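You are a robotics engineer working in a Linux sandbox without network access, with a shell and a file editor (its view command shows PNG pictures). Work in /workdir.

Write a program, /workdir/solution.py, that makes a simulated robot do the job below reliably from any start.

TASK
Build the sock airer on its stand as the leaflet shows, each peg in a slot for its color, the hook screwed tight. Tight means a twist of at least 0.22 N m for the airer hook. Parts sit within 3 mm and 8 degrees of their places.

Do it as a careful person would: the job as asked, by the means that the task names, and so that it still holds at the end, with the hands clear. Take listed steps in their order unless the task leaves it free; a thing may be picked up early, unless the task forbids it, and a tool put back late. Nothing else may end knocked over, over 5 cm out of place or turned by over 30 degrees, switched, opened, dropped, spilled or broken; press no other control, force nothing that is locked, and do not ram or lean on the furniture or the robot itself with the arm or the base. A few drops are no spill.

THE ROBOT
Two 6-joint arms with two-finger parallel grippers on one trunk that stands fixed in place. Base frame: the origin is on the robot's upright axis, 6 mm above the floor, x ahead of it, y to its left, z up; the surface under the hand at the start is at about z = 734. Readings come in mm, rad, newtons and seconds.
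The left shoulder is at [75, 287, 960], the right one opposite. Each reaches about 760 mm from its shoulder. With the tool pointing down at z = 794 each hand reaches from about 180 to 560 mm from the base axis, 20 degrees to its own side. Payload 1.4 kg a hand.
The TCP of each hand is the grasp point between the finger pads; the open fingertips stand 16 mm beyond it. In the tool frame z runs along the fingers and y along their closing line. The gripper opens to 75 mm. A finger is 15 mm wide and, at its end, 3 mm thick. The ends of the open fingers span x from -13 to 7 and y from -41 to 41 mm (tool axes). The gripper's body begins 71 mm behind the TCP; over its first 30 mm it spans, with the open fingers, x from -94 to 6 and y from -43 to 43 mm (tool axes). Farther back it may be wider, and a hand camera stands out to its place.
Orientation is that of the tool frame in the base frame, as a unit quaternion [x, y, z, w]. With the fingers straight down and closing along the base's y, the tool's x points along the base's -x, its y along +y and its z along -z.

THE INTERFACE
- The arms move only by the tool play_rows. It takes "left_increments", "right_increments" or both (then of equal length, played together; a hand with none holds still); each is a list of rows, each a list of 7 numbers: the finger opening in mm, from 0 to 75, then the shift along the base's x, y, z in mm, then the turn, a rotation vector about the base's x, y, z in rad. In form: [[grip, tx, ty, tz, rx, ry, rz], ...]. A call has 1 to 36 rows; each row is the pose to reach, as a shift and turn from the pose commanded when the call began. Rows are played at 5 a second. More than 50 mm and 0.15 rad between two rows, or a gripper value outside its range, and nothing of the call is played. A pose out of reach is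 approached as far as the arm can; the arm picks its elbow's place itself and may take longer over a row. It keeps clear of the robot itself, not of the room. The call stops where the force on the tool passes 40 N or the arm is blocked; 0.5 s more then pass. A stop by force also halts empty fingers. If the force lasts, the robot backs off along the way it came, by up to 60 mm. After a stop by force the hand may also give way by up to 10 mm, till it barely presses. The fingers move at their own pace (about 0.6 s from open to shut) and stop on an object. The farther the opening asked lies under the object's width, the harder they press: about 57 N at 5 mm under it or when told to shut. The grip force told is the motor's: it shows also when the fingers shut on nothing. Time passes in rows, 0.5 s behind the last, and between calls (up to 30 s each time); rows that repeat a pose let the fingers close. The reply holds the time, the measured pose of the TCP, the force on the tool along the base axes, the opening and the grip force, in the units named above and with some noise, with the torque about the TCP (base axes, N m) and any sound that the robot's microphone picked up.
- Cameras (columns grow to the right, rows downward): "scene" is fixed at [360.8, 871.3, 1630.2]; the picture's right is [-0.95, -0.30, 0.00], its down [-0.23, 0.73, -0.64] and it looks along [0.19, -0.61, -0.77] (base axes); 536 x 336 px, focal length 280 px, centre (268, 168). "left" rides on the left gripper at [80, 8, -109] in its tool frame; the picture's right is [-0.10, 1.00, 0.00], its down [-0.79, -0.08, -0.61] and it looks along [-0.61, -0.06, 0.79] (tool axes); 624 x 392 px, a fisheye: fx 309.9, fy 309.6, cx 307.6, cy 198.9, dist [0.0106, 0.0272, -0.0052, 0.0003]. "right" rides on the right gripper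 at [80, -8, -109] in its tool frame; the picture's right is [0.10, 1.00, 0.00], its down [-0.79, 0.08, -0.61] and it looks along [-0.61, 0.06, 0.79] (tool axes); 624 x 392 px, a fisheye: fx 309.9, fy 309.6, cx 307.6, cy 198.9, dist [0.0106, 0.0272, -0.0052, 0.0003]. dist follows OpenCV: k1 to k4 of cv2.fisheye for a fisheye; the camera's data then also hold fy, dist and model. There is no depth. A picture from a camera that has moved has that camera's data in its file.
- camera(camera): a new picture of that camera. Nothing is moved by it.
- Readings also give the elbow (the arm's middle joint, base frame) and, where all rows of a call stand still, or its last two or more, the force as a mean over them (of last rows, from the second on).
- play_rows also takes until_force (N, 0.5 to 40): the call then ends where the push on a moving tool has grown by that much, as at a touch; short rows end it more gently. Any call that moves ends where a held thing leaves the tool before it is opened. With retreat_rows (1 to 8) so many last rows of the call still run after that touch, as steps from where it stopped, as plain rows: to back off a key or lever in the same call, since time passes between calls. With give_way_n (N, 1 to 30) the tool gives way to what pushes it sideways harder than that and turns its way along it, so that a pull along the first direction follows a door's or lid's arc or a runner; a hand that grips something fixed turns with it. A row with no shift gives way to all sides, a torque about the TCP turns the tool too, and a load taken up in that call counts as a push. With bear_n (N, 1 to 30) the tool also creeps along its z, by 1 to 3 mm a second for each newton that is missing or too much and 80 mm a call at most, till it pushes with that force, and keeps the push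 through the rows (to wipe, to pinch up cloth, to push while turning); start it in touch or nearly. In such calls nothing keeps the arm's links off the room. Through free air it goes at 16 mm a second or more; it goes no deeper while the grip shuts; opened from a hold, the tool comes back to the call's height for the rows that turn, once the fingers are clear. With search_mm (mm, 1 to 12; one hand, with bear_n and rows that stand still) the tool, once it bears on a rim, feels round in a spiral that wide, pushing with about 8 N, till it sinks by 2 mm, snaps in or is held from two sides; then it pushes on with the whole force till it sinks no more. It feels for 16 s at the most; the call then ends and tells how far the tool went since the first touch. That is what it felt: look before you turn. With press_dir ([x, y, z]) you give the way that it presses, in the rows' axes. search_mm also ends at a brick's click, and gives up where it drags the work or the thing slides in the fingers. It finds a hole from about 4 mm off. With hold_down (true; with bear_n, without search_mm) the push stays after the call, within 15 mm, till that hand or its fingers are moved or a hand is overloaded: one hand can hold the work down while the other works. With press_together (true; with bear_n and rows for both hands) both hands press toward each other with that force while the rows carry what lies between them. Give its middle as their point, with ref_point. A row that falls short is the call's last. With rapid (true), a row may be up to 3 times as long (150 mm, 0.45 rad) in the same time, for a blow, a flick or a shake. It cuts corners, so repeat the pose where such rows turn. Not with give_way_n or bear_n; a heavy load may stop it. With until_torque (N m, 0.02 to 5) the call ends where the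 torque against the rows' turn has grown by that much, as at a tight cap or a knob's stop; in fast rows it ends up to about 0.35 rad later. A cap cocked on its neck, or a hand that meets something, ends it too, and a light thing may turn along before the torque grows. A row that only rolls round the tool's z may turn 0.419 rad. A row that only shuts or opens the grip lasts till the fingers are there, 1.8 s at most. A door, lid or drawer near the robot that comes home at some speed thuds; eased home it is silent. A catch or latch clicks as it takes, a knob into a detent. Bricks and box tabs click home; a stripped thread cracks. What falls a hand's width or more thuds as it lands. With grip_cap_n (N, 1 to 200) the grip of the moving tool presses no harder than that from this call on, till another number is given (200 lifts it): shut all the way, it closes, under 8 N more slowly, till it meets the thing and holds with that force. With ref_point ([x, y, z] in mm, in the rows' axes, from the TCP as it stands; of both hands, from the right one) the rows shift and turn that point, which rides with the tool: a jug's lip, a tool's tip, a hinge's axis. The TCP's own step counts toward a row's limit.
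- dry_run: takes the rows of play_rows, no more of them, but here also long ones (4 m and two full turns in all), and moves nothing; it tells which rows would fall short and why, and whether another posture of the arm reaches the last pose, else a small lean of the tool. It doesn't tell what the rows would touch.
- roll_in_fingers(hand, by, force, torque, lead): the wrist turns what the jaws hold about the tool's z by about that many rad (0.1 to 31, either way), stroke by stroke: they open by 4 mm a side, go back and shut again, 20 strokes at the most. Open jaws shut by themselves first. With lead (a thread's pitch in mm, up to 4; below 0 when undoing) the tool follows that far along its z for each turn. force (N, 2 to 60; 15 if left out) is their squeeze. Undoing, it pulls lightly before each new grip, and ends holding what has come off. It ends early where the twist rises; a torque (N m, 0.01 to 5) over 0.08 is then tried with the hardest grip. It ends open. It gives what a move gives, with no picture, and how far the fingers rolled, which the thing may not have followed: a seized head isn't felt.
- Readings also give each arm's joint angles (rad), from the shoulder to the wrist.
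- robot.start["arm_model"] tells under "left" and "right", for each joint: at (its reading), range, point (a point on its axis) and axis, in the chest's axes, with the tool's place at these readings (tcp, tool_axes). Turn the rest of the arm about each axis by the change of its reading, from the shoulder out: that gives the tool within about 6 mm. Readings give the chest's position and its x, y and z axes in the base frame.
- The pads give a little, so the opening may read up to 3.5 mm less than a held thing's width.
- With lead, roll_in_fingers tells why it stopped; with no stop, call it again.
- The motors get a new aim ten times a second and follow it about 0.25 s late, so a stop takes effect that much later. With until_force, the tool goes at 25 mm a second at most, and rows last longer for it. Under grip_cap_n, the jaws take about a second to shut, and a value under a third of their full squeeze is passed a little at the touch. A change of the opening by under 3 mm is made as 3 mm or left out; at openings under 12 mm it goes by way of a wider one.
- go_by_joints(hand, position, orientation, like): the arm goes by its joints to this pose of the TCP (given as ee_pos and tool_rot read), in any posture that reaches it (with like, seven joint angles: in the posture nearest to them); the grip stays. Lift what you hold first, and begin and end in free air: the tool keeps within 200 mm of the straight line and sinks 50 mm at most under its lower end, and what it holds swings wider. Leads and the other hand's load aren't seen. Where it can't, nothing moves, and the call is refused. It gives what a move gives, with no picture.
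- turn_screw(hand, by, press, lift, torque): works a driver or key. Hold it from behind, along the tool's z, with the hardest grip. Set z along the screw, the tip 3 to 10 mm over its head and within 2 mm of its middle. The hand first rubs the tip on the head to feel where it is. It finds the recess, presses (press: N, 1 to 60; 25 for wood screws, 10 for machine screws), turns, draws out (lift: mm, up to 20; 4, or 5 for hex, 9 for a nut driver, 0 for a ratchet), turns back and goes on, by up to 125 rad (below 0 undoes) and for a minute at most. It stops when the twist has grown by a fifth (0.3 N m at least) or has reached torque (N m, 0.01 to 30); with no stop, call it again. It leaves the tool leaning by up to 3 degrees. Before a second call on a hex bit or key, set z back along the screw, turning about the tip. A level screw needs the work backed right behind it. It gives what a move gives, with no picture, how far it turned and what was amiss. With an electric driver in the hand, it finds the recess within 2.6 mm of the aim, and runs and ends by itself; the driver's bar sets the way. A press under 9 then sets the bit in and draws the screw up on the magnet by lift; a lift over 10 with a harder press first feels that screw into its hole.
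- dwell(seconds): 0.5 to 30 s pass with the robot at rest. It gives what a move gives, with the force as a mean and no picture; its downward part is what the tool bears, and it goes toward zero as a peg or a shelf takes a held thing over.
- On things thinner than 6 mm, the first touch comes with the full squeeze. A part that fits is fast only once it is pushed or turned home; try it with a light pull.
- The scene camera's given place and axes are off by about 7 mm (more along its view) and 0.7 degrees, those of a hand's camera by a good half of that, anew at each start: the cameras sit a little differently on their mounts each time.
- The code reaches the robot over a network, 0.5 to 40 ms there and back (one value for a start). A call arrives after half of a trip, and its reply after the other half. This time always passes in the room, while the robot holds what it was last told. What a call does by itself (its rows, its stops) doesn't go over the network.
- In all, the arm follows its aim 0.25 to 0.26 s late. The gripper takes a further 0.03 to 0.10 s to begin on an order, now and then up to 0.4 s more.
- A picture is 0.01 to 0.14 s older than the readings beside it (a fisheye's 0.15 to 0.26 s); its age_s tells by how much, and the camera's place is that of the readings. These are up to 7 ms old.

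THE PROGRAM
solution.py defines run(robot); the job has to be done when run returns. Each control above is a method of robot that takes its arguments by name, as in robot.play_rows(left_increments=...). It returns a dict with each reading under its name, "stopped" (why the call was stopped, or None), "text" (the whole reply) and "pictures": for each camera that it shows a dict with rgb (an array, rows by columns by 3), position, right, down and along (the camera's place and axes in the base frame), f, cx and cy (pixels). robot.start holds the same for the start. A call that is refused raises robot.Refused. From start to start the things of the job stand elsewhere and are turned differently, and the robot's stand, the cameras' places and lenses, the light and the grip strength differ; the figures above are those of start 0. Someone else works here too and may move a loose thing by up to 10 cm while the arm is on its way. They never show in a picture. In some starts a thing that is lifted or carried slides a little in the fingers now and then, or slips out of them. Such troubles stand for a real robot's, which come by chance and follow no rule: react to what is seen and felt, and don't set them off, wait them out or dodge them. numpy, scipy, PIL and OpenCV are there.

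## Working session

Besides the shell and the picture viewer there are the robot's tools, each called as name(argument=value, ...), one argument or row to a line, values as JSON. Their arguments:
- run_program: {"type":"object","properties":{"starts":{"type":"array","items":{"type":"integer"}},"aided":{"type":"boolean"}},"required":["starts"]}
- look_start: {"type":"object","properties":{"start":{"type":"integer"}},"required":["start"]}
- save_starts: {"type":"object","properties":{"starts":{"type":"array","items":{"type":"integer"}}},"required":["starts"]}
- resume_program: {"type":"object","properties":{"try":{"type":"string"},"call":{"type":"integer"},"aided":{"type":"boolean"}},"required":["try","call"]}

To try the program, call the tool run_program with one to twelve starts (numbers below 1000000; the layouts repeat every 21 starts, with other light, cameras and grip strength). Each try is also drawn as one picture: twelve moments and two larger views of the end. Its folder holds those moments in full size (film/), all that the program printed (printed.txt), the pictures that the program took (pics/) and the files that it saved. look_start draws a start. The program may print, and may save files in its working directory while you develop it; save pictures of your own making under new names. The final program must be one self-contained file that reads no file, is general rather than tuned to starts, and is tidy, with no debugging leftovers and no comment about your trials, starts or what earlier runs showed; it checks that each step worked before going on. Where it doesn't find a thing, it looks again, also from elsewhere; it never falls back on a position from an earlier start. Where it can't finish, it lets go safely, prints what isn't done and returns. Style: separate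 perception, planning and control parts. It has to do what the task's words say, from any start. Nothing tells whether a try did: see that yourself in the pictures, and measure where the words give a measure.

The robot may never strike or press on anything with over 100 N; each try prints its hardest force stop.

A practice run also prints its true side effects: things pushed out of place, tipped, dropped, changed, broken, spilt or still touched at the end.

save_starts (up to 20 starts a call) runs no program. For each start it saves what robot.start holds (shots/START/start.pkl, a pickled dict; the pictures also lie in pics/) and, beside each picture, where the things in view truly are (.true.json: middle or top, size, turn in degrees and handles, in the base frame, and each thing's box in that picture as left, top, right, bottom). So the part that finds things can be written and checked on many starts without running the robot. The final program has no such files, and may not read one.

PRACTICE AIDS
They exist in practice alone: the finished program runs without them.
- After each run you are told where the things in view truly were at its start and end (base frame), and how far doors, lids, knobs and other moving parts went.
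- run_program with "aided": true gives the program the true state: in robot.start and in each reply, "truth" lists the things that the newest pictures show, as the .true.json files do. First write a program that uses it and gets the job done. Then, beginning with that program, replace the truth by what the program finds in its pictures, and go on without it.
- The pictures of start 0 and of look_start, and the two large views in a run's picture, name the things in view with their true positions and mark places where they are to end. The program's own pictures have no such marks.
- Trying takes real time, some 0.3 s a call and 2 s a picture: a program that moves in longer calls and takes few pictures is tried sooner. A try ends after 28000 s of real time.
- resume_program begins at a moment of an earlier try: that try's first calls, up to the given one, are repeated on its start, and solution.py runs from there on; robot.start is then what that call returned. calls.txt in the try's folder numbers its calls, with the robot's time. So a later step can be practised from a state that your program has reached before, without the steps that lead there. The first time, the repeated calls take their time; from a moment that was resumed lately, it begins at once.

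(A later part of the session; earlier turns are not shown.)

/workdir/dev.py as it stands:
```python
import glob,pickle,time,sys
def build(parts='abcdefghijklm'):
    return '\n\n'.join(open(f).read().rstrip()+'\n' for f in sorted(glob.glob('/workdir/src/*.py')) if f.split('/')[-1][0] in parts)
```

View /workdir/v/m.png

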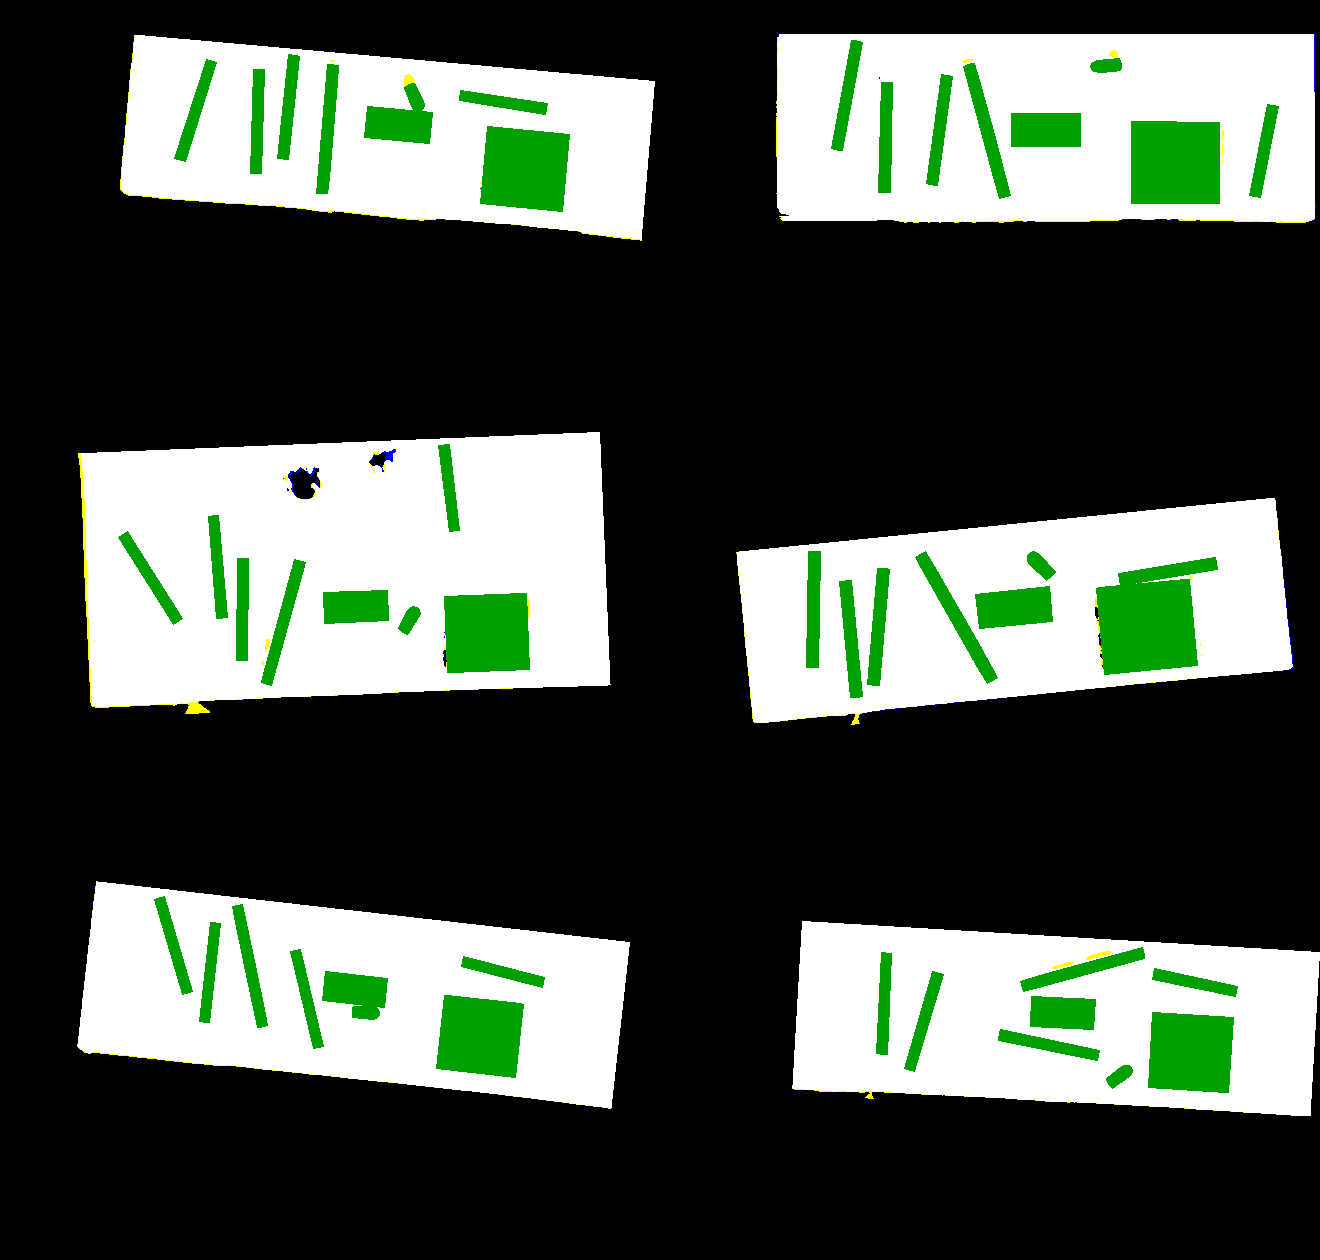

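```bash
cd /workdir && wc -l src/*.py && cat src/k_scout.py
```

```text
    99 src/a_geometry.py
   175 src/b_shapes.py
   217 src/c_arm.py
   186 src/d_pictures.py
   326 src/e_world.py
   339 src/f_detect.py
   129 src/g_space.py
   322 src/h_grasps.py
   250 src/j_control.py
   375 src/k_scout.py
   334 src/l_worker.py
   398 src/m_builder.py
  3150 total
# =============================================================================
# The scout: moves the cameras about and keeps the model of the world up to date.
# =============================================================================

TABLE_GUESS = 734.0
UNSEEN_HEIGHT = 115.0
WORK_RADIUS = 800.0
SURE_CAPS = 12  # fewer of the rack's caps may match its pattern in a wrong way
ON_TABLE = sigmas(4, 4, 0.15, 0.2, 0.05, 1.5)
ROLLED_ABOUT = sigmas(2, 2, 2, 3, 5, 8)
IN_SLOT = sigmas(0.6, 0.6, 0.15, 0.8, 0.8, 1.5)
SEATED = sigmas(0.5, 0.5, 1.0, 1.0, 1.0, 1.5)
PROUD = sigmas(2, 1.5, 3, 4, 6, 4)
ANYHOW = sigmas(5, 5, 5, 12, 6, 6)
RINGS_OF_VIEWS = (({'left': (-45, -15, 15, 45, 75, 105), 'right': (35, 5, -25, -55)}, 330, 1040, 10),
                  ({'left': (90, 65, 40, 15, -10, -35), 'right': (25, 0, -25, -50)}, 500, 1010, 28))


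class Scout:
    def __init__(self, robot):
        self.robot = robot
        self.world = world = World(robot.start, TABLE_GUESS)
        self.hands = {world.arms[side]: Hand(robot, world, side) for side in HANDS}
        self.rack, self.stand = world.declare('rack', RACK), world.declare('stand', STAND)
        self.spine, self.cover, self.hook = (world.declare(*what) for what in (('spine', SPINE), ('cover strip', COVER), ('hook', HOOK)))
        self.bars = [world.declare('cross bar', BAR) for _ in range(3)]
        self.pegs = [world.declare('peg', PEGS[colour]) for _, colour in RACK_SLOTS]
        self.strips = [self.cover, self.spine, *self.bars]
        self.parked, self.mishaps = set(), []
        self.top = self.table_top = None
        self.blank = world.save()

    # ----- what is where

    def knows(self, body):
        return body in self.world.bodies

    def slots(self):
        """Every slot that can take a peg now: its parent, its pose there, and the colour that belongs in it."""
        slots = [(self.rack, pose(slot), None) for slot, _ in RACK_SLOTS]
        for side in (-1, 1) if self.hook.parent is self.spine else ():
            slots += [(bar, pose((side * x, 0, BAR_HEIGHT)), colour) for bar in self.bars for x, colour in ((INNER_SLOT, YELLOW), (OUTER_SLOT, BLUE))]
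            slots.append((self.spine, pose((side * END_SLOT, 0, SPINE_HEIGHT)), RED))
        return slots

    def peg_in(self, parent, slot):
        return next((peg for peg in filter(self.knows, self.pegs) if peg.parent is parent and norm((peg.local - slot)[:2, 3]) < 22), None)

    def slot_of(self, peg):
        return min((slot for parent, slot, _ in self.slots() if parent is peg.parent), key=lambda slot: norm((peg.local - slot)[:2, 3]))

    def pride(self, peg):
        """How far a peg stands proud of its slot."""
        return (peg.local - self.slot_of(peg))[2, 3]

    def bench(self):
        """The stand's pose, turned so that its y points away from the robot."""
        t = self.world.pose_of(self.stand)
        return t if t[:2, 1] @ t[:2, 3] > 0 else t @ flat_pose((0, 0, 0), math.pi)

    # ----- getting about

    def easel(self):
        """A box for the leaflet, which leans back behind the stand and behind whatever lies there."""
        bench, foot = self.bench(), 175.0
        for shape, t, scale in (self.world.solid(body) for body in self.world.bodies if body.parent is None):
            points = apply(inv(bench) @ t, shape_balls(shape, scale)[:, :3])
            foot = max(foot, points[np.abs(points[:, 0]) < 330, 1].max(initial=0) + 25)
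        return bench @ pose((0, foot, 0), rot(-X * 25 * DEG)) @ pose((0, 100, 200)), np.array([300.0, 100.0, 200.0])

    def space(self, without=(), extra=()):
        world = self.world
        solids = [world.solid(body) for body in world.bodies if body not in without and not isinstance(body.root.parent, Arm)]
        if not self.knows(self.stand):
            return Space(world.table + UNSEEN_HEIGHT, solids)
        return Space(world.table, [*solids, *extra], (TRUNK, self.easel()), self.mishaps)

    def balls(self, hand):
        balls = gripper_balls(max(hand.gap, hand.grip), hand.arm.sign)
        if hand.held:
            balls = np.r_[balls, carried(shape_balls(hand.held.shape, self.world.scale), hand.held.local)]
        return balls

    def go(self, hand, q):
        self.make_room_for(hand)
        self.travel(hand, q)

    def travel(self, hand, q):
        way = find_way(hand.arm, hand.q, q, self.space(), self.balls(hand))
        if not way:
            raise Trouble('there is no free way')
        hand.travel(way)

    def park(self, hand):
        if hand not in self.parked:
            self.travel(hand, posture_at(hand.arm, 65 * DEG, 270, 1030, 8 * DEG))
            self.parked.add(hand)

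    def make_room_for(self, hand):
        for other in self.hands.values():
            if other is not hand:
                self.park(other)
        self.parked.discard(hand)

    def look(self, hand):
        view = hand.look()
        self.world.arrive(view)
        return view

    def observe(self, hand, *bodies, without=None):
        """Fits the model to a new picture; tells whether these bodies show as they should."""
        world, view = self.world, self.look(hand)
        before = best = world.save()
        best_share, supports = 0.35, {}
        for reaches in ((7, 3.5, 2), (16, 9, 4, 2), (36, 24, 14, 7, 3.5, 2)):
            view.support = {}
            if reaches[0] > 20:
                world.doubt(view.arm)
            world.fit(view, [body for body in world.bodies if body not in (hand.held, without)], reaches)
            share = Support.pooled(view.support.values()).share
            share += 0.1 * (all(view.support.get(body, Support()).good for body in bodies) - 1)
            if share > best_share + 0.05:
                best, best_share, supports = world.save(), share, view.support
            world.restore(before)
            if best_share > 0.72 and all(supports.get(body, Support()).good for body in bodies):
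                break
        world.restore(best)
        view.support, hand.view = supports, view
        return all(supports.get(body, Support()).good for body in bodies)

    def look_from(self, hand, q):
        self.go(hand, q)
        return self.look(hand)

    def look_at(self, hand, point, distance, roll=None):
        space, balls = self.space(), self.balls(hand)
        for q in viewpoints(hand.arm, hand.lens, point, distance, roll):
            if space.clearance(hand.arm.true_tool(q), balls) > 30:
                return self.look_from(hand, q)
        return None

    def look_around(self, point, count, distance=220):
        """Views of a point from places that lie well apart."""
        world, space, options, views = self.world, self.space(), [], []
        solids = [world.solid(body) for body in world.bodies]
        for hand in self.hands.values():
            postures = viewpoints(hand.arm, hand.lens, point, distance)
            for q in postures[::1 + len(postures) // 200]:
                tool = hand.arm.true_tool(q)
                away = apply(tool, hand.arm.mount()[:3, 3]) - point
                if space.clearance(tool, self.balls(hand)) > 35 and tool[2, 3] > world.table + UNSEEN_HEIGHT:
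                    hidden = (cast(solids, point + away, unit(ring(20, 0, 5) - away))[0] < norm(away) - 30).mean()
                    options.append((norm(away) / distance + 2 * hidden, hand, q, unit(away)))
        chosen = []
        for _ in range(min(count, len(options))):
            chosen.append(min(options, key=lambda one: one[0] + 5 * sum(max(0, 0.75 - norm(one[3] - other[3])) for other in chosen)))
        for _, hand, q, _ in sorted(chosen, key=lambda one: one[1] in self.parked):
            hand.grip = hand.grip if hand.held else FULL_GAP
            self.go(hand, q)
            self.observe(hand)
            views.append(hand.view)
        return views

    # ----- the first look round

    def sight_rack(self, view):
        """Fits the model to the pattern of caps if enough of it shows. Returns the rack's rough place if any of it does."""
        world = self.world
        found = view and find_rack(view.picture, world.camera(view), world.table)
        if not found:
            return None
        place, caps, pixels = found
        if len(caps) >= SURE_CAPS:
            if not self.knows(self.rack):
                world.attach(self.rack, None, place, sigmas(40, 40, 0.15, 0.05, 0.05, 10))
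                for peg, (slot, _) in zip(self.pegs, RACK_SLOTS):
                    world.attach(peg, self.rack, pose(slot), IN_SLOT)
            world.fit_points(view, self.rack, caps, pixels, 2.0)
            world.fit(view)
        return apply(world.placed(None, place), Z * RACK_SIZE[2])

    def seek_rack(self, views):
        more = (self.look_from(hand, posture_at(hand.arm, azimuth * DEG, 320, 1030, 15 * DEG))
                for azimuth in (-15, -45, 15, 45) for hand in self.hands.values())
        for view in itertools.chain(views, more):
            hint = self.sight_rack(view)
            if hint is not None and not self.knows(self.rack):
                self.sight_rack(self.look_at(self.hands[view.arm], hint, 330))
            if self.knows(self.rack):
                return
        raise Trouble('the peg rack is not in sight')

    def calibrate(self):
        """Learns each arm's errors from its own fingers and from the rack, seen in several postures."""
        world, hands = self.world, list(self.hands.values())[::-1]
        world.restore(self.blank)
        views = [self.look(hand) for hand in hands]
        for view in views:
            world.fit_fingers(view)
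        self.seek_rack(views)
        for hand in hands:
            for roll, distance in ((0, 330), (-80, 250), (-35, 360), (35, 240), (80, 310)):
                view = self.look_at(hand, apply(world.pose_of(self.rack), Z * RACK_SIZE[2]), distance, roll * DEG)
                if view:
                    self.sight_rack(view)
                    views.append(view)
        return views

    def sweep(self, azimuths, radius, height, pitch):
        views = []
        for hand in self.hands.values():
            for azimuth in azimuths[hand.side]:
                views.append(self.look_from(hand, posture_at(hand.arm, azimuth * DEG, radius, height, pitch * DEG)))
                self.world.fit(views[-1])
        return views

    def survey(self):
        world, loose = self.world, [*self.strips, self.hook]
        views = self.calibrate()
        for ring_of_views in RINGS_OF_VIEWS:
            views += self.sweep(*ring_of_views)
            self.search([self.stand], views)
            if self.knows(self.stand):
                self.search(loose, views)
                world.start_over()
                for view in views[:2]:
                    world.fit_fingers(view)
                for view in views:
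                    world.arrive(view)
                    world.fit(view)
                self.search(loose, views)
                if all(map(self.knows, loose)):
                    break
        if not self.knows(self.stand):
            raise Trouble('the stand is not in sight')
        world.anchor(self.stand)
        self.map_table(views, loose)
        for hand in self.hands.values():
            self.polish(hand)

    def polish(self, hand):
        """Looks at the stand from the postures in which the arm's model is least sure."""
        world, arm = self.world, hand.arm
        options = viewpoints(arm, hand.lens, apply(world.pose_of(self.stand), Z * POST_TOP / 2), 170, least_elbow=0.45)
        options = options[np.linspace(0, len(options) - 1, min(len(options), 150)).astype(int)]
        options = options[self.space().clearance(arm.true_tool(options), self.balls(hand)) > 45]
        for _ in range(min(len(options), 3)):
            note('unsure', max(world.uncertainty(arm, q) for q in options))
            self.go(hand, max(options, key=lambda q: world.uncertainty(arm, q)))
            self.observe(hand)

    def map_table(self, views, loose):
        """Finds the part of the table that things can be put on: it looks bare and lies about the kit."""
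        world, bench = self.world, self.bench()
        self.top = TopView([Sight.of(world, view, margin=2) for view in views], world.table + 5)
        for body in filter(self.knows, loose):
            self.top.cover_up(*world.solid(body))
        kit = np.vstack([apply(t, shape_balls(shape, scale)[:, :3]) for shape, t, scale in map(world.solid, world.bodies)])
        kit = apply(inv(bench), kit)
        about = self.top.region(apply(bench, corners(kit.min(0) - (200, 60, 0), np.maximum(kit.max(0) + (200, 15, 0), 130))))
        _, patches = cv2.connectedComponents((about & (cv2.blur(self.top.maps[None], (3, 3)) > 0.45)).astype(np.uint8))
        self.table_top = patches == np.bincount(patches[patches > 0]).argmax()

    # ----- finding what has no place

    def best_views(self, body, views, count=3):
        world = self.world
        solid, solids = world.solid(body), [world.solid(other) for other in world.bodies]

        def worth(view):
            camera = world.camera(view)
            away = camera[:3, 3] - solid[1][:3, 3]
            return len(view.picture.predict_edges(camera, solid, solids).point) * away[2] / norm(away) ** 2

        return sorted(views, key=worth)[::-1][:count]

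    def try_place(self, body, parent, local, sigma, views):
        """Puts a body at a supposed place and tells how well the pictures bear that out."""
        world = self.world
        world.attach(body, parent, local, sigma)
        supports = []
        for view in self.best_views(body, views):
            world.arrive(view)
            world.fit(view, [body])
            supports.append(view.support.pop(body, Support()))
        return Support.pooled(supports)

    def adopt_best(self, body, candidates, views, least=-np.inf, enough=np.inf):
        """Of (score, parent, pose, sigma) candidates, keeps the best that the pictures bear out."""
        world = self.world
        before = best = world.save()
        best_score = least
        for score, *place in candidates:
            support = self.try_place(body, *place, views)
            if support.good and score + support.share > best_score:
                best_score, best = score + support.share, world.save()
            world.restore(before)
            if best_score >= enough:
                break
        world.restore(best)
        return best is not before

    def find_in_slot(self, peg, parent, slot, views):
        """Looks whether a peg is in a slot, and if it is right down or stands proud."""
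        world = self.world
        solids = [world.solid(body) for body in world.bodies]
        places = [slot @ pose(r=rot(Y * lean * DEG)) @ pose(Z * height) for height in (0, *range(6, 55, 5))
                  for lean in (0, -12, 12)[:1 + 2 * (height > 20)]]
        placed = [world.placed(parent, place) for place in places]
        scores = sum((Sight.of(world, view, world.bodies).coverage(solids, peg.shape, placed, world.scale) for view in views), np.zeros(len(places)))
        return self.adopt_best(peg, [(scores[k] / scores.max() - 0.1 * (k > 0), parent, places[k], PROUD if k else SEATED)
                                     for k in np.argsort(-scores)[:4] if scores[k] > max(0.7 * scores.max(), 20)], views)

    def search(self, bodies, views):
        world, top = self.world, None
        bodies = [body for body in bodies if not self.knows(body)]
        sights = [Sight.of(world, view) for view in views] if bodies else []
        for body in bodies:
            if body is self.hook:
                for spot, witnesses in spots_of(sights, world.table + 14, GREEN, (15, 40)):
                    if norm(spot - self.bench()[:3, 3]) < WORK_RADIUS and self.adopt_best(body, (
                            (score, None, place, ROLLED_ABOUT) for score, place in hook_poses(spot, witnesses, world.table, world.scale)), views):
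                        break
            elif body in self.pegs:
                for parent, slot, _ in self.slots():
                    if norm(world.placed(parent, slot)[:2, 3] - body.last_place[:2]) < 22 and not self.peg_in(parent, slot):
                        self.find_in_slot(body, parent, slot, views)
            else:
                top = top or TopView(sights, world.table + 8)
                places = top.matches(body.shape.material[0], *(world.scale * (body.shape.high - body.shape.low)[:2]))
                if self.adopt_best(body, ((0, None, place, ON_TABLE) for place in places), views, enough=0):
                    top.cover_up(*world.solid(body))

    def placing(self, body, t):
        """The parent, pose and sigma for a body that has been made out at this pose."""
        world = self.world
        if body.shape in (BAR, COVER) and t[2, 2] < 0:
            t = t @ pose(Z * body.shape.high[2] * world.scale, rot(X * math.pi))
        for parent, slot, _ in self.slots() if body in self.pegs and t[2, 2] > UPRIGHT else ():
            mouth = apply(inv(t), world.placed(parent, slot)[:3, 3])
            if norm(mouth[:2]) < 7 and -PEG_REACH < mouth[2] < 6:
                return parent, world.local_to(parent, t), PROUD
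        return None, world.local_to(None, t), ANYHOW

    def track_down(self, body, views):
        """Takes a closer look at each trace of a body that may lie anyhow and on anything."""
        world, area = self.world, self.top.region(self.top.xy[self.table_top])
        for trace in Traces(world, views, body.shape, self.top, area).clouds()[:3]:
            near = self.look_around(trace.mean(0), 4, 200 + 100 * (body in self.strips))
            traces = Traces(world, near, body.shape, self.top, area)
            cloud = next((cloud for cloud in traces.clouds() if np.linalg.norm(cloud - trace.mean(0), axis=1).min() < 60), trace)
            if body is self.hook:
                spot = cloud.mean(0)
                floor, witnesses = max(world.table, spot[2] - KNOB_RADIUS), [(Sight.of(world, view, world.bodies), spot) for view in near]
                found = [(score, shifted(t, Z * floor)) for score, t in hook_poses(spot, witnesses, floor, world.scale)]
            else:
                found = traces.poses(cloud)
            note('trace', len(trace), trace.mean(0), len(cloud), [('%.2f' % score, t[:3, 3], t[2, :3]) for score, t in found])
            if self.adopt_best(body, [(score, *self.placing(body, t)) for score, t in found], near):
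                return

    def find(self, body):
        """Looks for a body that has no place: first where it was last, then all over the table."""
        views, rings = [], list(RINGS_OF_VIEWS)
        while not self.knows(body):
            if not views and body.last_place is not None:
                views = self.look_around(np.r_[body.last_place[:2], self.world.table + 30], 4, 280)
            elif rings:
                views += self.sweep(*rings.pop(0))
            else:
                raise Stuck(f'the {body.name} is not to be found')
            views = views or self.sweep(*rings.pop(0))
            self.search([body], views)
            if not self.knows(body):
                self.track_down(body, views)
```

```bash
cd /workdir && cat harness.py && cat ed.py && cat sol_full.py && cat mk.py
```

```text
"""development only"""
import sys,os,time,pickle,io,types,glob
os.environ['OMP_NUM_THREADS']='1';os.environ['OPENBLAS_NUM_THREADS']='1'
import numpy as np,cv2
np.set_printoptions(precision=1,suppress=True,linewidth=200)
A=types.ModuleType('airer');sys.modules['airer']=A
for f in sorted(glob.glob('/workdir/src/*.py')): exec(compile(open(f).read(),f,'exec'),A.__dict__)
SH={'BAR':A.BAR,'SPINE':A.SPINE,'COVER':A.COVER,'STAND':A.STAND,'RACK':A.RACK,'HOOK':A.HOOK,**{'P%d'%k:v for k,v in A.PEGS.items()}}
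class Rob:
    def __init__(s,robot,calls=0): s.truth=None;s.r=robot;s.start=robot.start;s.Refused=robot.Refused;s.calls=calls;s.last=robot.start
    def __getattr__(s,n):
        def f(**k):
            s.calls+=1
            if s.calls>3000: raise SystemExit('too many calls')
            r=getattr(s.r,n)(**k)
            if n!='camera': s.last=r
            if n=='camera': s.pic=r['pictures'][k['camera']];s.truth=r.get('truth')
            extra=[l for l in r['text'].split('\n') if not l.startswith(('time_s','left_','right_','chest')) and l.strip() and 'joints allow' not in l and not l.startswith('stops so far')]
            if n!='camera' and (r.get('stopped') or extra): log('  call',s.calls,n,r.get('stopped'),' | '.join(extra)[:300])
            return r
        return f
LOG=open('log.txt','a') if os.getcwd()!='/workdir' else sys.stdout
def log(*a): print(*a,file=LOG,flush=True)
def dump(obj,path,light=False):
    class P(pickle.Pickler):
        def persistent_id(s,o):
            if isinstance(o,A.Shape): return [k for k,v in SH.items() if v is o][0]
            if isinstance(o,Rob): return 'robot'
            if light and isinstance(o,A.TopView): return 'none'
    P(open(path,'wb')).dump(obj)
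def load(path,robot=None):
    class U(pickle.Unpickler):
        def persistent_load(s,k): return robot if k=='robot' else SH.get(k)
    return U(open(path,'rb')).load()
def overlay(W,view,rgb,zoom=2):
    im=cv2.resize(rgb[...,::-1],None,fx=zoom,fy=zoom,interpolation=cv2.INTER_CUBIC);c=W.camera(view);sol={b:W.solid(b) for b in W.bodies}
    for b in W.bodies:
        e=view.picture.predict_edges(c,sol[b],sol.values());s=view.support.get(b)
        col=(0,0,255) if s is None or not s.good else (255,0,255) if isinstance(b.parent,A.Arm) else (0,160,0)
        for p in e.pixel: cv2.circle(im,tuple((((p+0.5)*zoom-0.5)*8).astype(int)),9,col,-1,cv2.LINE_AA,3)
    return im
NAMES={'spine':'airer spine','cross bar':'cross bar','cover strip':'cover strip','peg':'peg','hook':'hook','stand':'stand'}
def versus(W,truth):
    if isinstance(truth,dict): truth=truth.get('things',[])
    out=[];pegs=[]
    for b in W.bodies:
        c=A.apply(W.pose_of(b),W.scale*(b.shape.low+b.shape.high)/2)
        T=[t for t in truth if NAMES.get(b.name,'?') in t['name'] and 'centre' in t]
        if not T: continue
        t=min(T,key=lambda t:A.norm(c-t['centre']));d=c-t['centre']
        if A.norm(d)>25: continue
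        if b.name=='peg' and b.parent is not None and getattr(b.parent,'name','')=='rack': pegs.append(d);continue
        out.append('%s%s%s'%(b.name[:5],'*' if isinstance(b.parent,A.Arm) else '',d))
    return ' '.join(out)+(' rackpegs%s'%np.mean(pegs,0) if pegs else '')
def install(job,rob):
    os.makedirs('dbg',exist_ok=True);look=A.Scout.look;observe=A.Scout.observe;state={}
    def look2(J,h):
        v=look(J,h);W=J.world
        if J.top is not None: dump((W,v.arm,v.posture,dict(rob.pic,truth=rob.truth)),'dbg/%04d.pkl'%rob.calls);state['before']={b:A.inv(W.camera(v))@W.pose_of(b) for b in W.bodies}
        return v
    def observe2(J,h,*bodies,**k):
        r=observe(J,h,*bodies,**k);W=J.world;v=h.view;before=state['before']
        cv2.imwrite('dbg/%04d.jpg'%rob.calls,overlay(W,v,rob.pic['rgb']),[1,88])
        log('  look',rob.calls,v.arm.side[0],'' if r else 'BAD','%.2f'%A.Support.pooled(v.support.values()).share,' '.join('%s%s:%d/%.2f/%d/%.2f d%.1f'%(b.name[:5],'*' if isinstance(b.parent,A.Arm) else '',s.count,s.share,s.cross_count,s.cross_share,A.norm(A.difference(A.inv(W.camera(v))@W.pose_of(b),before[b])[:3])) for b,s in v.support.items() if b in W.bodies and (b in bodies or isinstance(b.parent,A.Arm) or (not s.good and s.count>25 and b.name!='peg'))))
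        if rob.truth: log('    truth',versus(W,rob.truth))
        return r
    A.Scout.look=look2;A.Scout.observe=observe2
A.note=log
def checkpoint(job,rob,name):
    dump((job,rob.calls),'ck_%s.pkl'%name);log('checkpoint',name,'call',rob.calls,'cpu %.0f'%time.process_time())
def begin(robot,cls,ck=None):
    rob=Rob(robot)
    if ck: job,rob.calls=load(ck,rob)
    else: job=cls(rob)
    install(job,rob);return job,rob
def sub(f,a,b):
    f='/workdir/src/'+[n for n in __import__('os').listdir('/workdir/src') if n.startswith(f+'_')][0] if len(f)==1 else f
    s=open(f).read();assert s.count(a)==1,(f,a,s.count(a));open(f,'w').write(s.replace(a,b))
def cut(f,a,b,new):
    f='/workdir/src/'+[n for n in __import__('os').listdir('/workdir/src') if n.startswith(f+'_')][0] if len(f)==1 else f
    s=open(f).read();assert s.count(a)==1,(f,a,s.count(a));i=s.index(a);j=s.index(b,i) if b else len(s);open(f,'w').write(s[:i]+new+s[j:])
import sys
sys.path.insert(0,'/workdir')
from exp import *
import traceback
def run(robot):
    J,rob=begin(robot,Builder);verbose(rob);A.print=lambda *a:(log('PRINT',rob.calls,*a),print(rob.calls,*a))
    B=A.Builder;A.Builder=lambda r:(setattr(A,"Builder",B),J)[1]
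    try: A.run(rob)
    except Exception: log(traceback.format_exc());raise
    finally: checkpoint(J,rob,'end')
"""builds the self-contained solution.py"""
import dev,re,ast
s=dev.build()
s=''.join(l for l in s.splitlines(True) if not re.match(r'\s*note\(',l))
assert 'note(' not in s;ast.parse(s)
open('solution.py','w').write(s);print(len(s.splitlines()),'lines')
```

```bash
cd /workdir && cat src/l_worker.py
```

```text
# =============================================================================
# The worker: takes, puts, slides and turns one part, looking before and after each step.
# =============================================================================

SLIP = sigmas(2, 0.3, 2, 0.7, 2.5, 0.7)
SLIPS = [pose((x, 0, z), rot(Y * pitch * DEG)) for x, z, pitch in np.c_[grid((0, -6, 6, -13, 13), (0, 6, -6), (0, -9, 9, -20, 20)),
                                                                      grid([0], [0], [*range(30, 100, 10), *range(-90, -20, 10)])].T]
KNOB_SLIPS = [pose((0.8 * way, 0, 0.6 * way)) for way in (-4, 4, -8, 8, -12, 12)]  # its outline shows only those across the line of sight
ON_STUD = sigmas(0.2, 0.2, 0.8, 0.4, 0.4, 0.5)
FRAME_PLAY = {SPINE: sigmas(0.5, 0.5, 0.7, 1.2, 0.6, 0.5), BAR: sigmas(0.3, 0.3, 0.3, 0.3, 0.6, 1.0), COVER: sigmas(0.3, 0.3, 0.3, 0.3, 0.2, 0.4)}
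SQUEEZE, SLIP_PIXELS = 8.0, 1.0
SEAT_TOLERANCE = 2.5
LOOSE_LENGTH = 16.0  # of a peg, that goes into a slot before the fit gets snug
TIGHT_TWIST = 0.45


class Worker(Scout):
    def looseness(self, body):
        """How a body may have shifted since it was last touched."""
        if isinstance(body.parent, Arm):
            return np.sqrt(np.kron(np.eye(2), body.local[:3, :3] ** 2) @ SLIP ** 2)
        return body.sigma / 4

    def expect(self, hand, body, share=None):
        """Looks whether a body still lies where it was. Where little of it shows, this share of its edges will do."""
        self.world.loosen(body, self.looseness(body))
        if not self.observe(hand, body):
            support = hand.view.support.get(body, Support())
            if not share or support.share < share and support.count > 20:
                self.world.lose(body)
                raise Trouble(f'the {body.name} is not where it was')

    def check_grip(self, hand, toward=None):
        """Looks how the part sits in the fingers now, and at the body that it is to go on."""
        world, body = self.world, hand.held
        self.observe(hand, *filter(None, [toward]))
        view, before = hand.view, world.save()
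        edges = view.picture.predict_edges(world.camera(view), world.solid(body), [world.solid(body)])
        still = self.try_place(body, hand.arm, hand.first_hold, self.looseness(body), [view])
        if not still.good:
            world.restore(before)
            places = [(0, hand.arm, slip @ hand.first_hold, self.looseness(body)) for slip in (KNOB_SLIPS if body is self.hook else SLIPS)]
            self.adopt_best(body, places, [view], least=still.share + 0.3)
        moved = np.abs(world.residuals(view, body, edges)[0]).max(initial=0)
        note('    grip', still.good, '%.1f px' % moved, difference(body.local, hand.first_hold) / np.r_[1, 1, 1, DEG, DEG, DEG], '%.2f' % still.share)
        if moved < SLIP_PIXELS:
            world.restore(before)
        elif moved > 6 * SLIP_PIXELS:
            hand.first_hold = body.local

    def shake_frame(self):
        """Allows for the play in the frame after it has been touched."""
        for body in filter(self.knows, self.strips):
            if body.root is self.stand:
                self.world.loosen(body, FRAME_PLAY[body.shape])

    def reach_round(self, hand, body, target, gap):
        """Brings the open fingers down round a body. The function `target` gives the tool's pose anew after each look."""
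        hand.grip = min(FULL_GAP, gap)
        self.go(hand, hand.arm.readings_for(shifted(target(), Z * (HOVER + 8))))
        self.expect(hand, body, 0.35 if body.parent else None)
        hand.move_to(shifted(target(), 14 * Z))
        hand.settle(shifted(target(), 14 * Z), 1.5, 3)
        hand.nudge(difference(shifted(target(), Z), hand.tool), 7)
        self.expect(hand, body, 0.3)
        if not hand.settle(target(), 1.0):
            raise Trouble(f'the fingers did not get round the {body.name}')

    def take(self, hand, leg):
        world, source = self.world, leg.source
        body = source.body

        def target():
            return world.pose_of(body) @ leg.grasp

        self.reach_round(hand, body, target, leg.width + source.play)
        hand.set_grip(leg.width - SQUEEZE)
        if abs(hand.gap - leg.width + 1) > 4:
            hand.set_grip(leg.width + source.play)
            raise Trouble(f'the {body.name} is not between the fingers')
        off = difference(inv(hand.tool) @ target(), np.eye(4)) * (1, 0, 1, 0, 1, 0)
        world.attach(body, hand.arm, nudged(np.eye(4), off) @ inv(leg.grasp), np.zeros(6))
        hand.held, hand.held_width, hand.planned, hand.first_hold = body, hand.gap, leg.grasp, body.local
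        hand.rise(source.lift)
        self.check_grip(hand)

    def look_past(self, hand, goal):
        """Looks at a goal from both sides, where the held part hides less of it."""
        tool = self.over(hand, goal, goal.lift)
        for side in (1, -1):
            q = hand.arm.readings_for(shifted(tool, side * 50 * tool[:3, 1] + 10 * Z))
            if hand.arm.slack(q) > 0.03 and self.space().clearance(hand.arm.true_tool(q), self.balls(hand)) > 12:
                self.go(hand, q)
                self.check_grip(hand, goal.parent)

    def over(self, hand, goal, height=0.0):
        """The tool's pose that holds its part so high over a goal."""
        return shifted(self.world.placed(goal.parent, goal.local), Z * height) @ hand.hold

    def lower(self, hand, goal, push, enough=0.0):
        foot = apply(hand.held.local, Z * hand.held.shape.low[2] * self.world.scale)
        return hand.lower(self.over(hand, goal), foot, goal.depth, push, enough)

    def put(self, hand, goal):
        body = hand.held
        finish = self.lay_down if not goal.parent else self.start_thread if goal.turn else self.plug_in if body in self.pegs else self.set_on_pins
        for attempt in range(4):
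            if goal.parent and (attempt or body.shape in (SPINE, COVER)):
                self.look_past(hand, goal)
            self.go(hand, hand.arm.readings_for(self.over(hand, goal, goal.lift)))
            self.check_grip(hand, goal.parent)
            hand.move_to(self.over(hand, goal, goal.depth + 10))
            if goal.parent:
                self.check_grip(hand, goal.parent)
                if all(other is body for other in hand.view.support):
                    raise Trouble(f'the place for the {body.name} is not in sight')
            if finish(hand, goal):
                return
            hand.press(0.0)
            hand.move_to(self.over(hand, goal, goal.lift), -1.0)
            self.shake_frame()
        raise Trouble(f'the {body.name} does not go into its place')

    def lay_down(self, hand, goal):
        self.lower(hand, goal, 3.0)
        hand.press(1.5)
        self.check_grip(hand)
        note('laid off', difference(self.world.pose_of(hand.held), goal.place) / np.r_[1, 1, 1, DEG, DEG, DEG])
        return hand.tool[2, 3] < self.over(hand, goal, 6 if hand.held in self.strips else 12)[2, 3]

    def set_on_pins(self, hand, goal):
        left, before = self.lower(hand, goal, 6.0), np.inf
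        while SEAT_TOLERANCE < left < before - 4:
            note('blocked %.1f' % left)
            self.check_grip(hand)
            hand.rub(self.over(hand, goal), 2.0, 5.0)
            hand.press(3.0)
            left, before = self.lower(hand, goal, 8.0), left
        hand.press(1.5)
        self.check_grip(hand)
        note('left %.1f' % left, 'off', difference(self.world.pose_of(hand.held), goal.place) / np.r_[1, 1, 1, DEG, DEG, DEG])
        return hand.tool[2, 3] < self.over(hand, goal, SEAT_TOLERANCE)[2, 3]

    def plug_in(self, hand, goal):
        def enters():
            hand.move_to(self.over(hand, goal, goal.depth - LOOSE_LENGTH), 0.5, 4.0)
            note('entry %.1f' % (hand.tool - self.over(hand, goal, goal.depth))[2, 3], (hand.tool - self.over(hand, goal))[:2, 3])
            return hand.tool[2, 3] < self.over(hand, goal, goal.depth - 0.55 * LOOSE_LENGTH)[2, 3]

        self.lower(hand, goal, 2.5, goal.depth - 2)
        if not enters():
            hand.rub(self.over(hand, goal), 1.2, 3.5)
            if not enters():
                return False
        cap_to_slot = (self.world.placed(goal.parent, goal.local) - self.over(hand, goal) @ hand.held.local)[:3, 3]
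        part_way = goal.local is not goal.rest
        home = shifted(self.over(hand, goal), cap_to_slot / (1 + part_way))
        try:
            hand.push_home(home, goal.depth - LOOSE_LENGTH, part_way)
            note('left %.1f at %.1f N' % ((hand.tool - home)[2, 3], hand.push))
        except Trouble:
            if not hand.held:
                raise
        hand.press(1.0)
        return (hand.tool - home)[2, 3] < goal.depth - LOOSE_LENGTH

    def start_thread(self, hand, goal):
        self.lower(hand, goal, 3.0)
        hand.rub(self.over(hand, goal), 1.5, 2.0)
        note('rubbed', (hand.tool - self.over(hand, goal))[:3, 3])
        self.turn_knob(hand, goal.turn, 3.0)
        hand.press(1.5)
        note('turned', (self.world.pose_of(hand.held) - goal.place)[:3, 3])
        return hand.is_caught()

    def let_go(self, hand, goal):
        world, body = self.world, hand.held
        local, hand.held = world.local_to(goal.parent, world.pose_of(body)), None
        if goal.turn:
            world.attach(body, goal.parent, flat_pose(goal.local[:3, 3], yaw_of(local)), ON_STUD)
        elif goal.parent:
            world.attach(body, goal.parent, goal.rest, SEATED if goal.depth else ON_TABLE)
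        else:
            world.attach(body, None, settled(body.shape, world.scale, local), ON_TABLE if body in self.strips else ROLLED_ABOUT)
        hand.set_grip(hand.held_width + goal.play)
        hand.rise(HOVER + 8)
        self.confirm(hand, body)

    def confirm(self, hand, body):
        """Looks whether a part that was let go lies where it should; a peg may stand proud of its slot."""
        def shows_in(views):
            return self.adopt_best(body, [(0, *place)], views) if slot is None else self.find_in_slot(body, place[0], slot, views)

        world, point, place = self.world, self.world.pose_of(body)[:3, 3], (body.parent, body.local, body.sigma)
        slot = self.slot_of(body) if body in self.pegs and body.parent else None
        if body.root is self.stand:
            self.shake_frame()
        self.observe(hand, *filter(None, [body.parent]), without=body)
        world.lose(body)
        if not (shows_in([hand.view]) or shows_in(self.look_around(point, 2))):
            raise Trouble(f'the {body.name} did not stay where it was put')
        note('seat', difference(body.local, place[1]) / np.r_[1, 1, 1, DEG, DEG, DEG])

    def touch(self, body, arm, tool, push):
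        """Sets shut fingers down on or beside a body, and returns the hand."""
        hand, local = self.hands[arm], inv(self.world.pose_of(body)) @ tool
        hand.grip = 0.0
        self.go(hand, arm.readings_for(shifted(tool, Z * HOVER)))
        self.expect(hand, body, 0.45)
        hand.lower(pose((self.world.pose_of(body) @ local)[:3, 3], tool[:3, :3]), Z * TIP_REACH, 0, push)
        return hand

    def shove(self, body, push):
        """Pushes a part over the table with the fingertips, and looks where it has got to."""
        world = self.world
        self.mishaps.append(push.touch[1])
        on_table = push.in_loop or body is not self.hook
        hand = self.touch(body, *push.touch, 2.5 * on_table)
        end = shifted(hand.tool, (push.contact + push.way - apply(hand.tool, Z * TIP_REACH)) * (1, 1, 0))
        hand.move_to(end, 2.0 * on_table, 7.0)
        hand.move_to(shifted(end, Z * HOVER - 8 * unit(push.way)))
        world.attach(body, None, world.local_to(None, push.place), body.sigma)
        views = self.look_around(push.place[:3, 3], 3, 260)
        world.lose(body)
        self.search([body], views)
        note('shoved', self.knows(body) and difference(world.pose_of(body), push.place) / np.r_[1, 1, 1, DEG, DEG, DEG])

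    def press_home(self, peg):
        def cap_at(local):
            return apply(self.world.placed(peg.parent, local), Z * CAP[2] * self.world.scale)

        cap, slot = cap_at(peg.local), self.slot_of(peg)
        plan = plan_touch(list(self.hands), self.space([peg]), [cap], cap_at(slot) - cap)
        if not plan:
            raise Stuck('no hand can press the peg home')
        self.mishaps.append(plan[1])
        hand = self.touch(peg, *plan, 3.0)
        hand.bear_down(shifted(plan[1], cap_at(slot) - cap))
        hand.rise(HOVER + 8)
        self.confirm(hand, peg)

    def guide(self, leg):
        """Shifts a part within its play, between fingers that just fit round it."""
        hand, body, goal = self.hands[leg.arm], leg.source.body, leg.goal

        def target():
            return self.world.placed(goal.parent, goal.local) @ leg.grasp

        self.reach_round(hand, body, target, leg.width + goal.play)
        hand.set_grip(leg.width + 0.5)
        hand.settle(target(), 0.4, 10)
        note('guided', difference(hand.tool, target())[:3], hand.gap - leg.width, hand.exerted([0, 1, 2]))
        hand.press(0.0)
        hand.set_grip(leg.width + goal.play)
        hand.rise(HOVER + 8)
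        self.shake_frame()
        self.observe(hand, body)

    # ----- the hook on its stud

    def arc(self, tool, angle, step):
        """Poses of a tool that goes clockwise round the stud."""
        axis = pose(apply(self.world.pose_of(self.spine), Z * STUD_TOP))
        return [axis @ flat_pose((0, 0, 0), -a) @ inv(axis) @ tool for a in np.linspace(0, angle, 2 + int(abs(angle) / step))[1:]]

    def turn_knob(self, hand, angle, push):
        """Turns the held knob clockwise until it resists; returns the angle that is left."""
        start = hand.tool
        hand.glide(self.arc(start, angle, 0.04), push, until_torque=0.2)
        return wrap(angle + yaw_of(hand.tool @ inv(start)) - 2) + 2

    def withstands(self, hand, twist):
        """Twists the held knob so hard, again and again; tells whether it stops giving way."""
        hand.glide([hand.tool], 1.0, -twist)
        for _ in range(4):
            start = hand.tool
            hand.glide([start], 1.0, -twist)
            note('   gave %.2f' % (yaw_of(hand.tool @ inv(start)) / DEG), hand.twist)
            if abs(yaw_of(hand.tool @ inv(start))) < 0.4 * DEG and -hand.twist > 0.8 * twist:
                return True
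        return False

    def sight_hook(self, hand):
        """Looks how far down the hook is and which way its loop faces."""
        world, hook = self.world, self.hook
        self.observe(hand, without=hook)
        turned = [hook.local @ flat_pose((0, 0, 0), yaw * DEG) for yaw in range(-30, 31, 2)]
        contrast = Sight.of(world, hand.view, world.bodies).wire_contrast([world.placed(self.spine, t) for t in turned], world.scale)
        best = turned[np.argmax(contrast - 0.02 * np.linspace(-1, 1, len(turned)) ** 2)]
        note('   loop', np.argmax(contrast) * 2 - 30, '%.2f' % contrast.max(), 'z %.1f' % hook.local[2, 3])
        return self.adopt_best(hook, [(0, self.spine, flat_pose(Z * best[2, 3], yaw_of(best)), ON_STUD)], [hand.view])

    @contextlib.contextmanager
    def holding_knob(self, hand, grasp, width, first, last):
        """Holds the knob at the first yaw of a run that has the loop between the pads. Gives the clockwise turn to the run's end."""
        world, hook, middle = self.world, self.hook, (first + last) / 2

        def target(yaw, height):
            return flat_pose(world.pose_of(hook)[:3, 3] + Z * height, yaw) @ grasp

        yaws = first + np.sign(last - first) * np.arange(0, abs(last - first) - 0.35, 0.02)
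        yaw = yaws[np.argmax(np.abs(wrap(yaws - yaw_of(world.pose_of(hook)), math.pi)) < 42 * DEG)]
        hand.grip = width + HOOK_PLAY
        now = middle + wrap(yaw_of(hand.tool @ inv(grasp)) - middle)
        if norm(difference(hand.tool, target(now, 0))) < 12:
            hand.glide(self.arc(target(now, 4), now - yaw, 0.1))
        else:
            self.go(hand, hand.arm.readings_for(target(yaw, HOVER)))
            self.sight_hook(hand)
            hand.move_to(target(yaw, 4))
        self.sight_hook(hand)
        hand.settle(target(yaw, 1.5), 1.3, 4)
        hand.set_grip(width - SQUEEZE)
        if hand.gap < width - 5:
            hand.set_grip(width + HOOK_PLAY)
            raise Trouble('the knob is not between the fingers')
        yield yaw - last
        hand.press(0.5)
        hook.local = hook.local @ flat_pose((0, 0, 0), yaw_of(hand.tool @ inv(grasp)) - yaw)
        hand.set_grip(width + HOOK_PLAY)

    def stroke(self, hand, grasp, width, low, high):
        """Screws the hook on as far as the hand gets at one go. Tells whether it is tight."""
        with self.holding_knob(hand, grasp, width, high, low) as left:
            for _ in range(8):
                left = self.turn_knob(hand, left, 2.0)
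                tight = (hand.reply['stopped'] or -hand.twist > 0.3) and self.withstands(hand, TIGHT_TWIST)
                if tight or left < 0.25:
                    break
        return tight

    def stroke_back(self, angle, hand, grasp, width, low, high):
        with self.holding_knob(hand, grasp, width, low, high) as left:
            hand.glide(self.arc(hand.tool, max(-angle, left), 0.04), 2.0)
```

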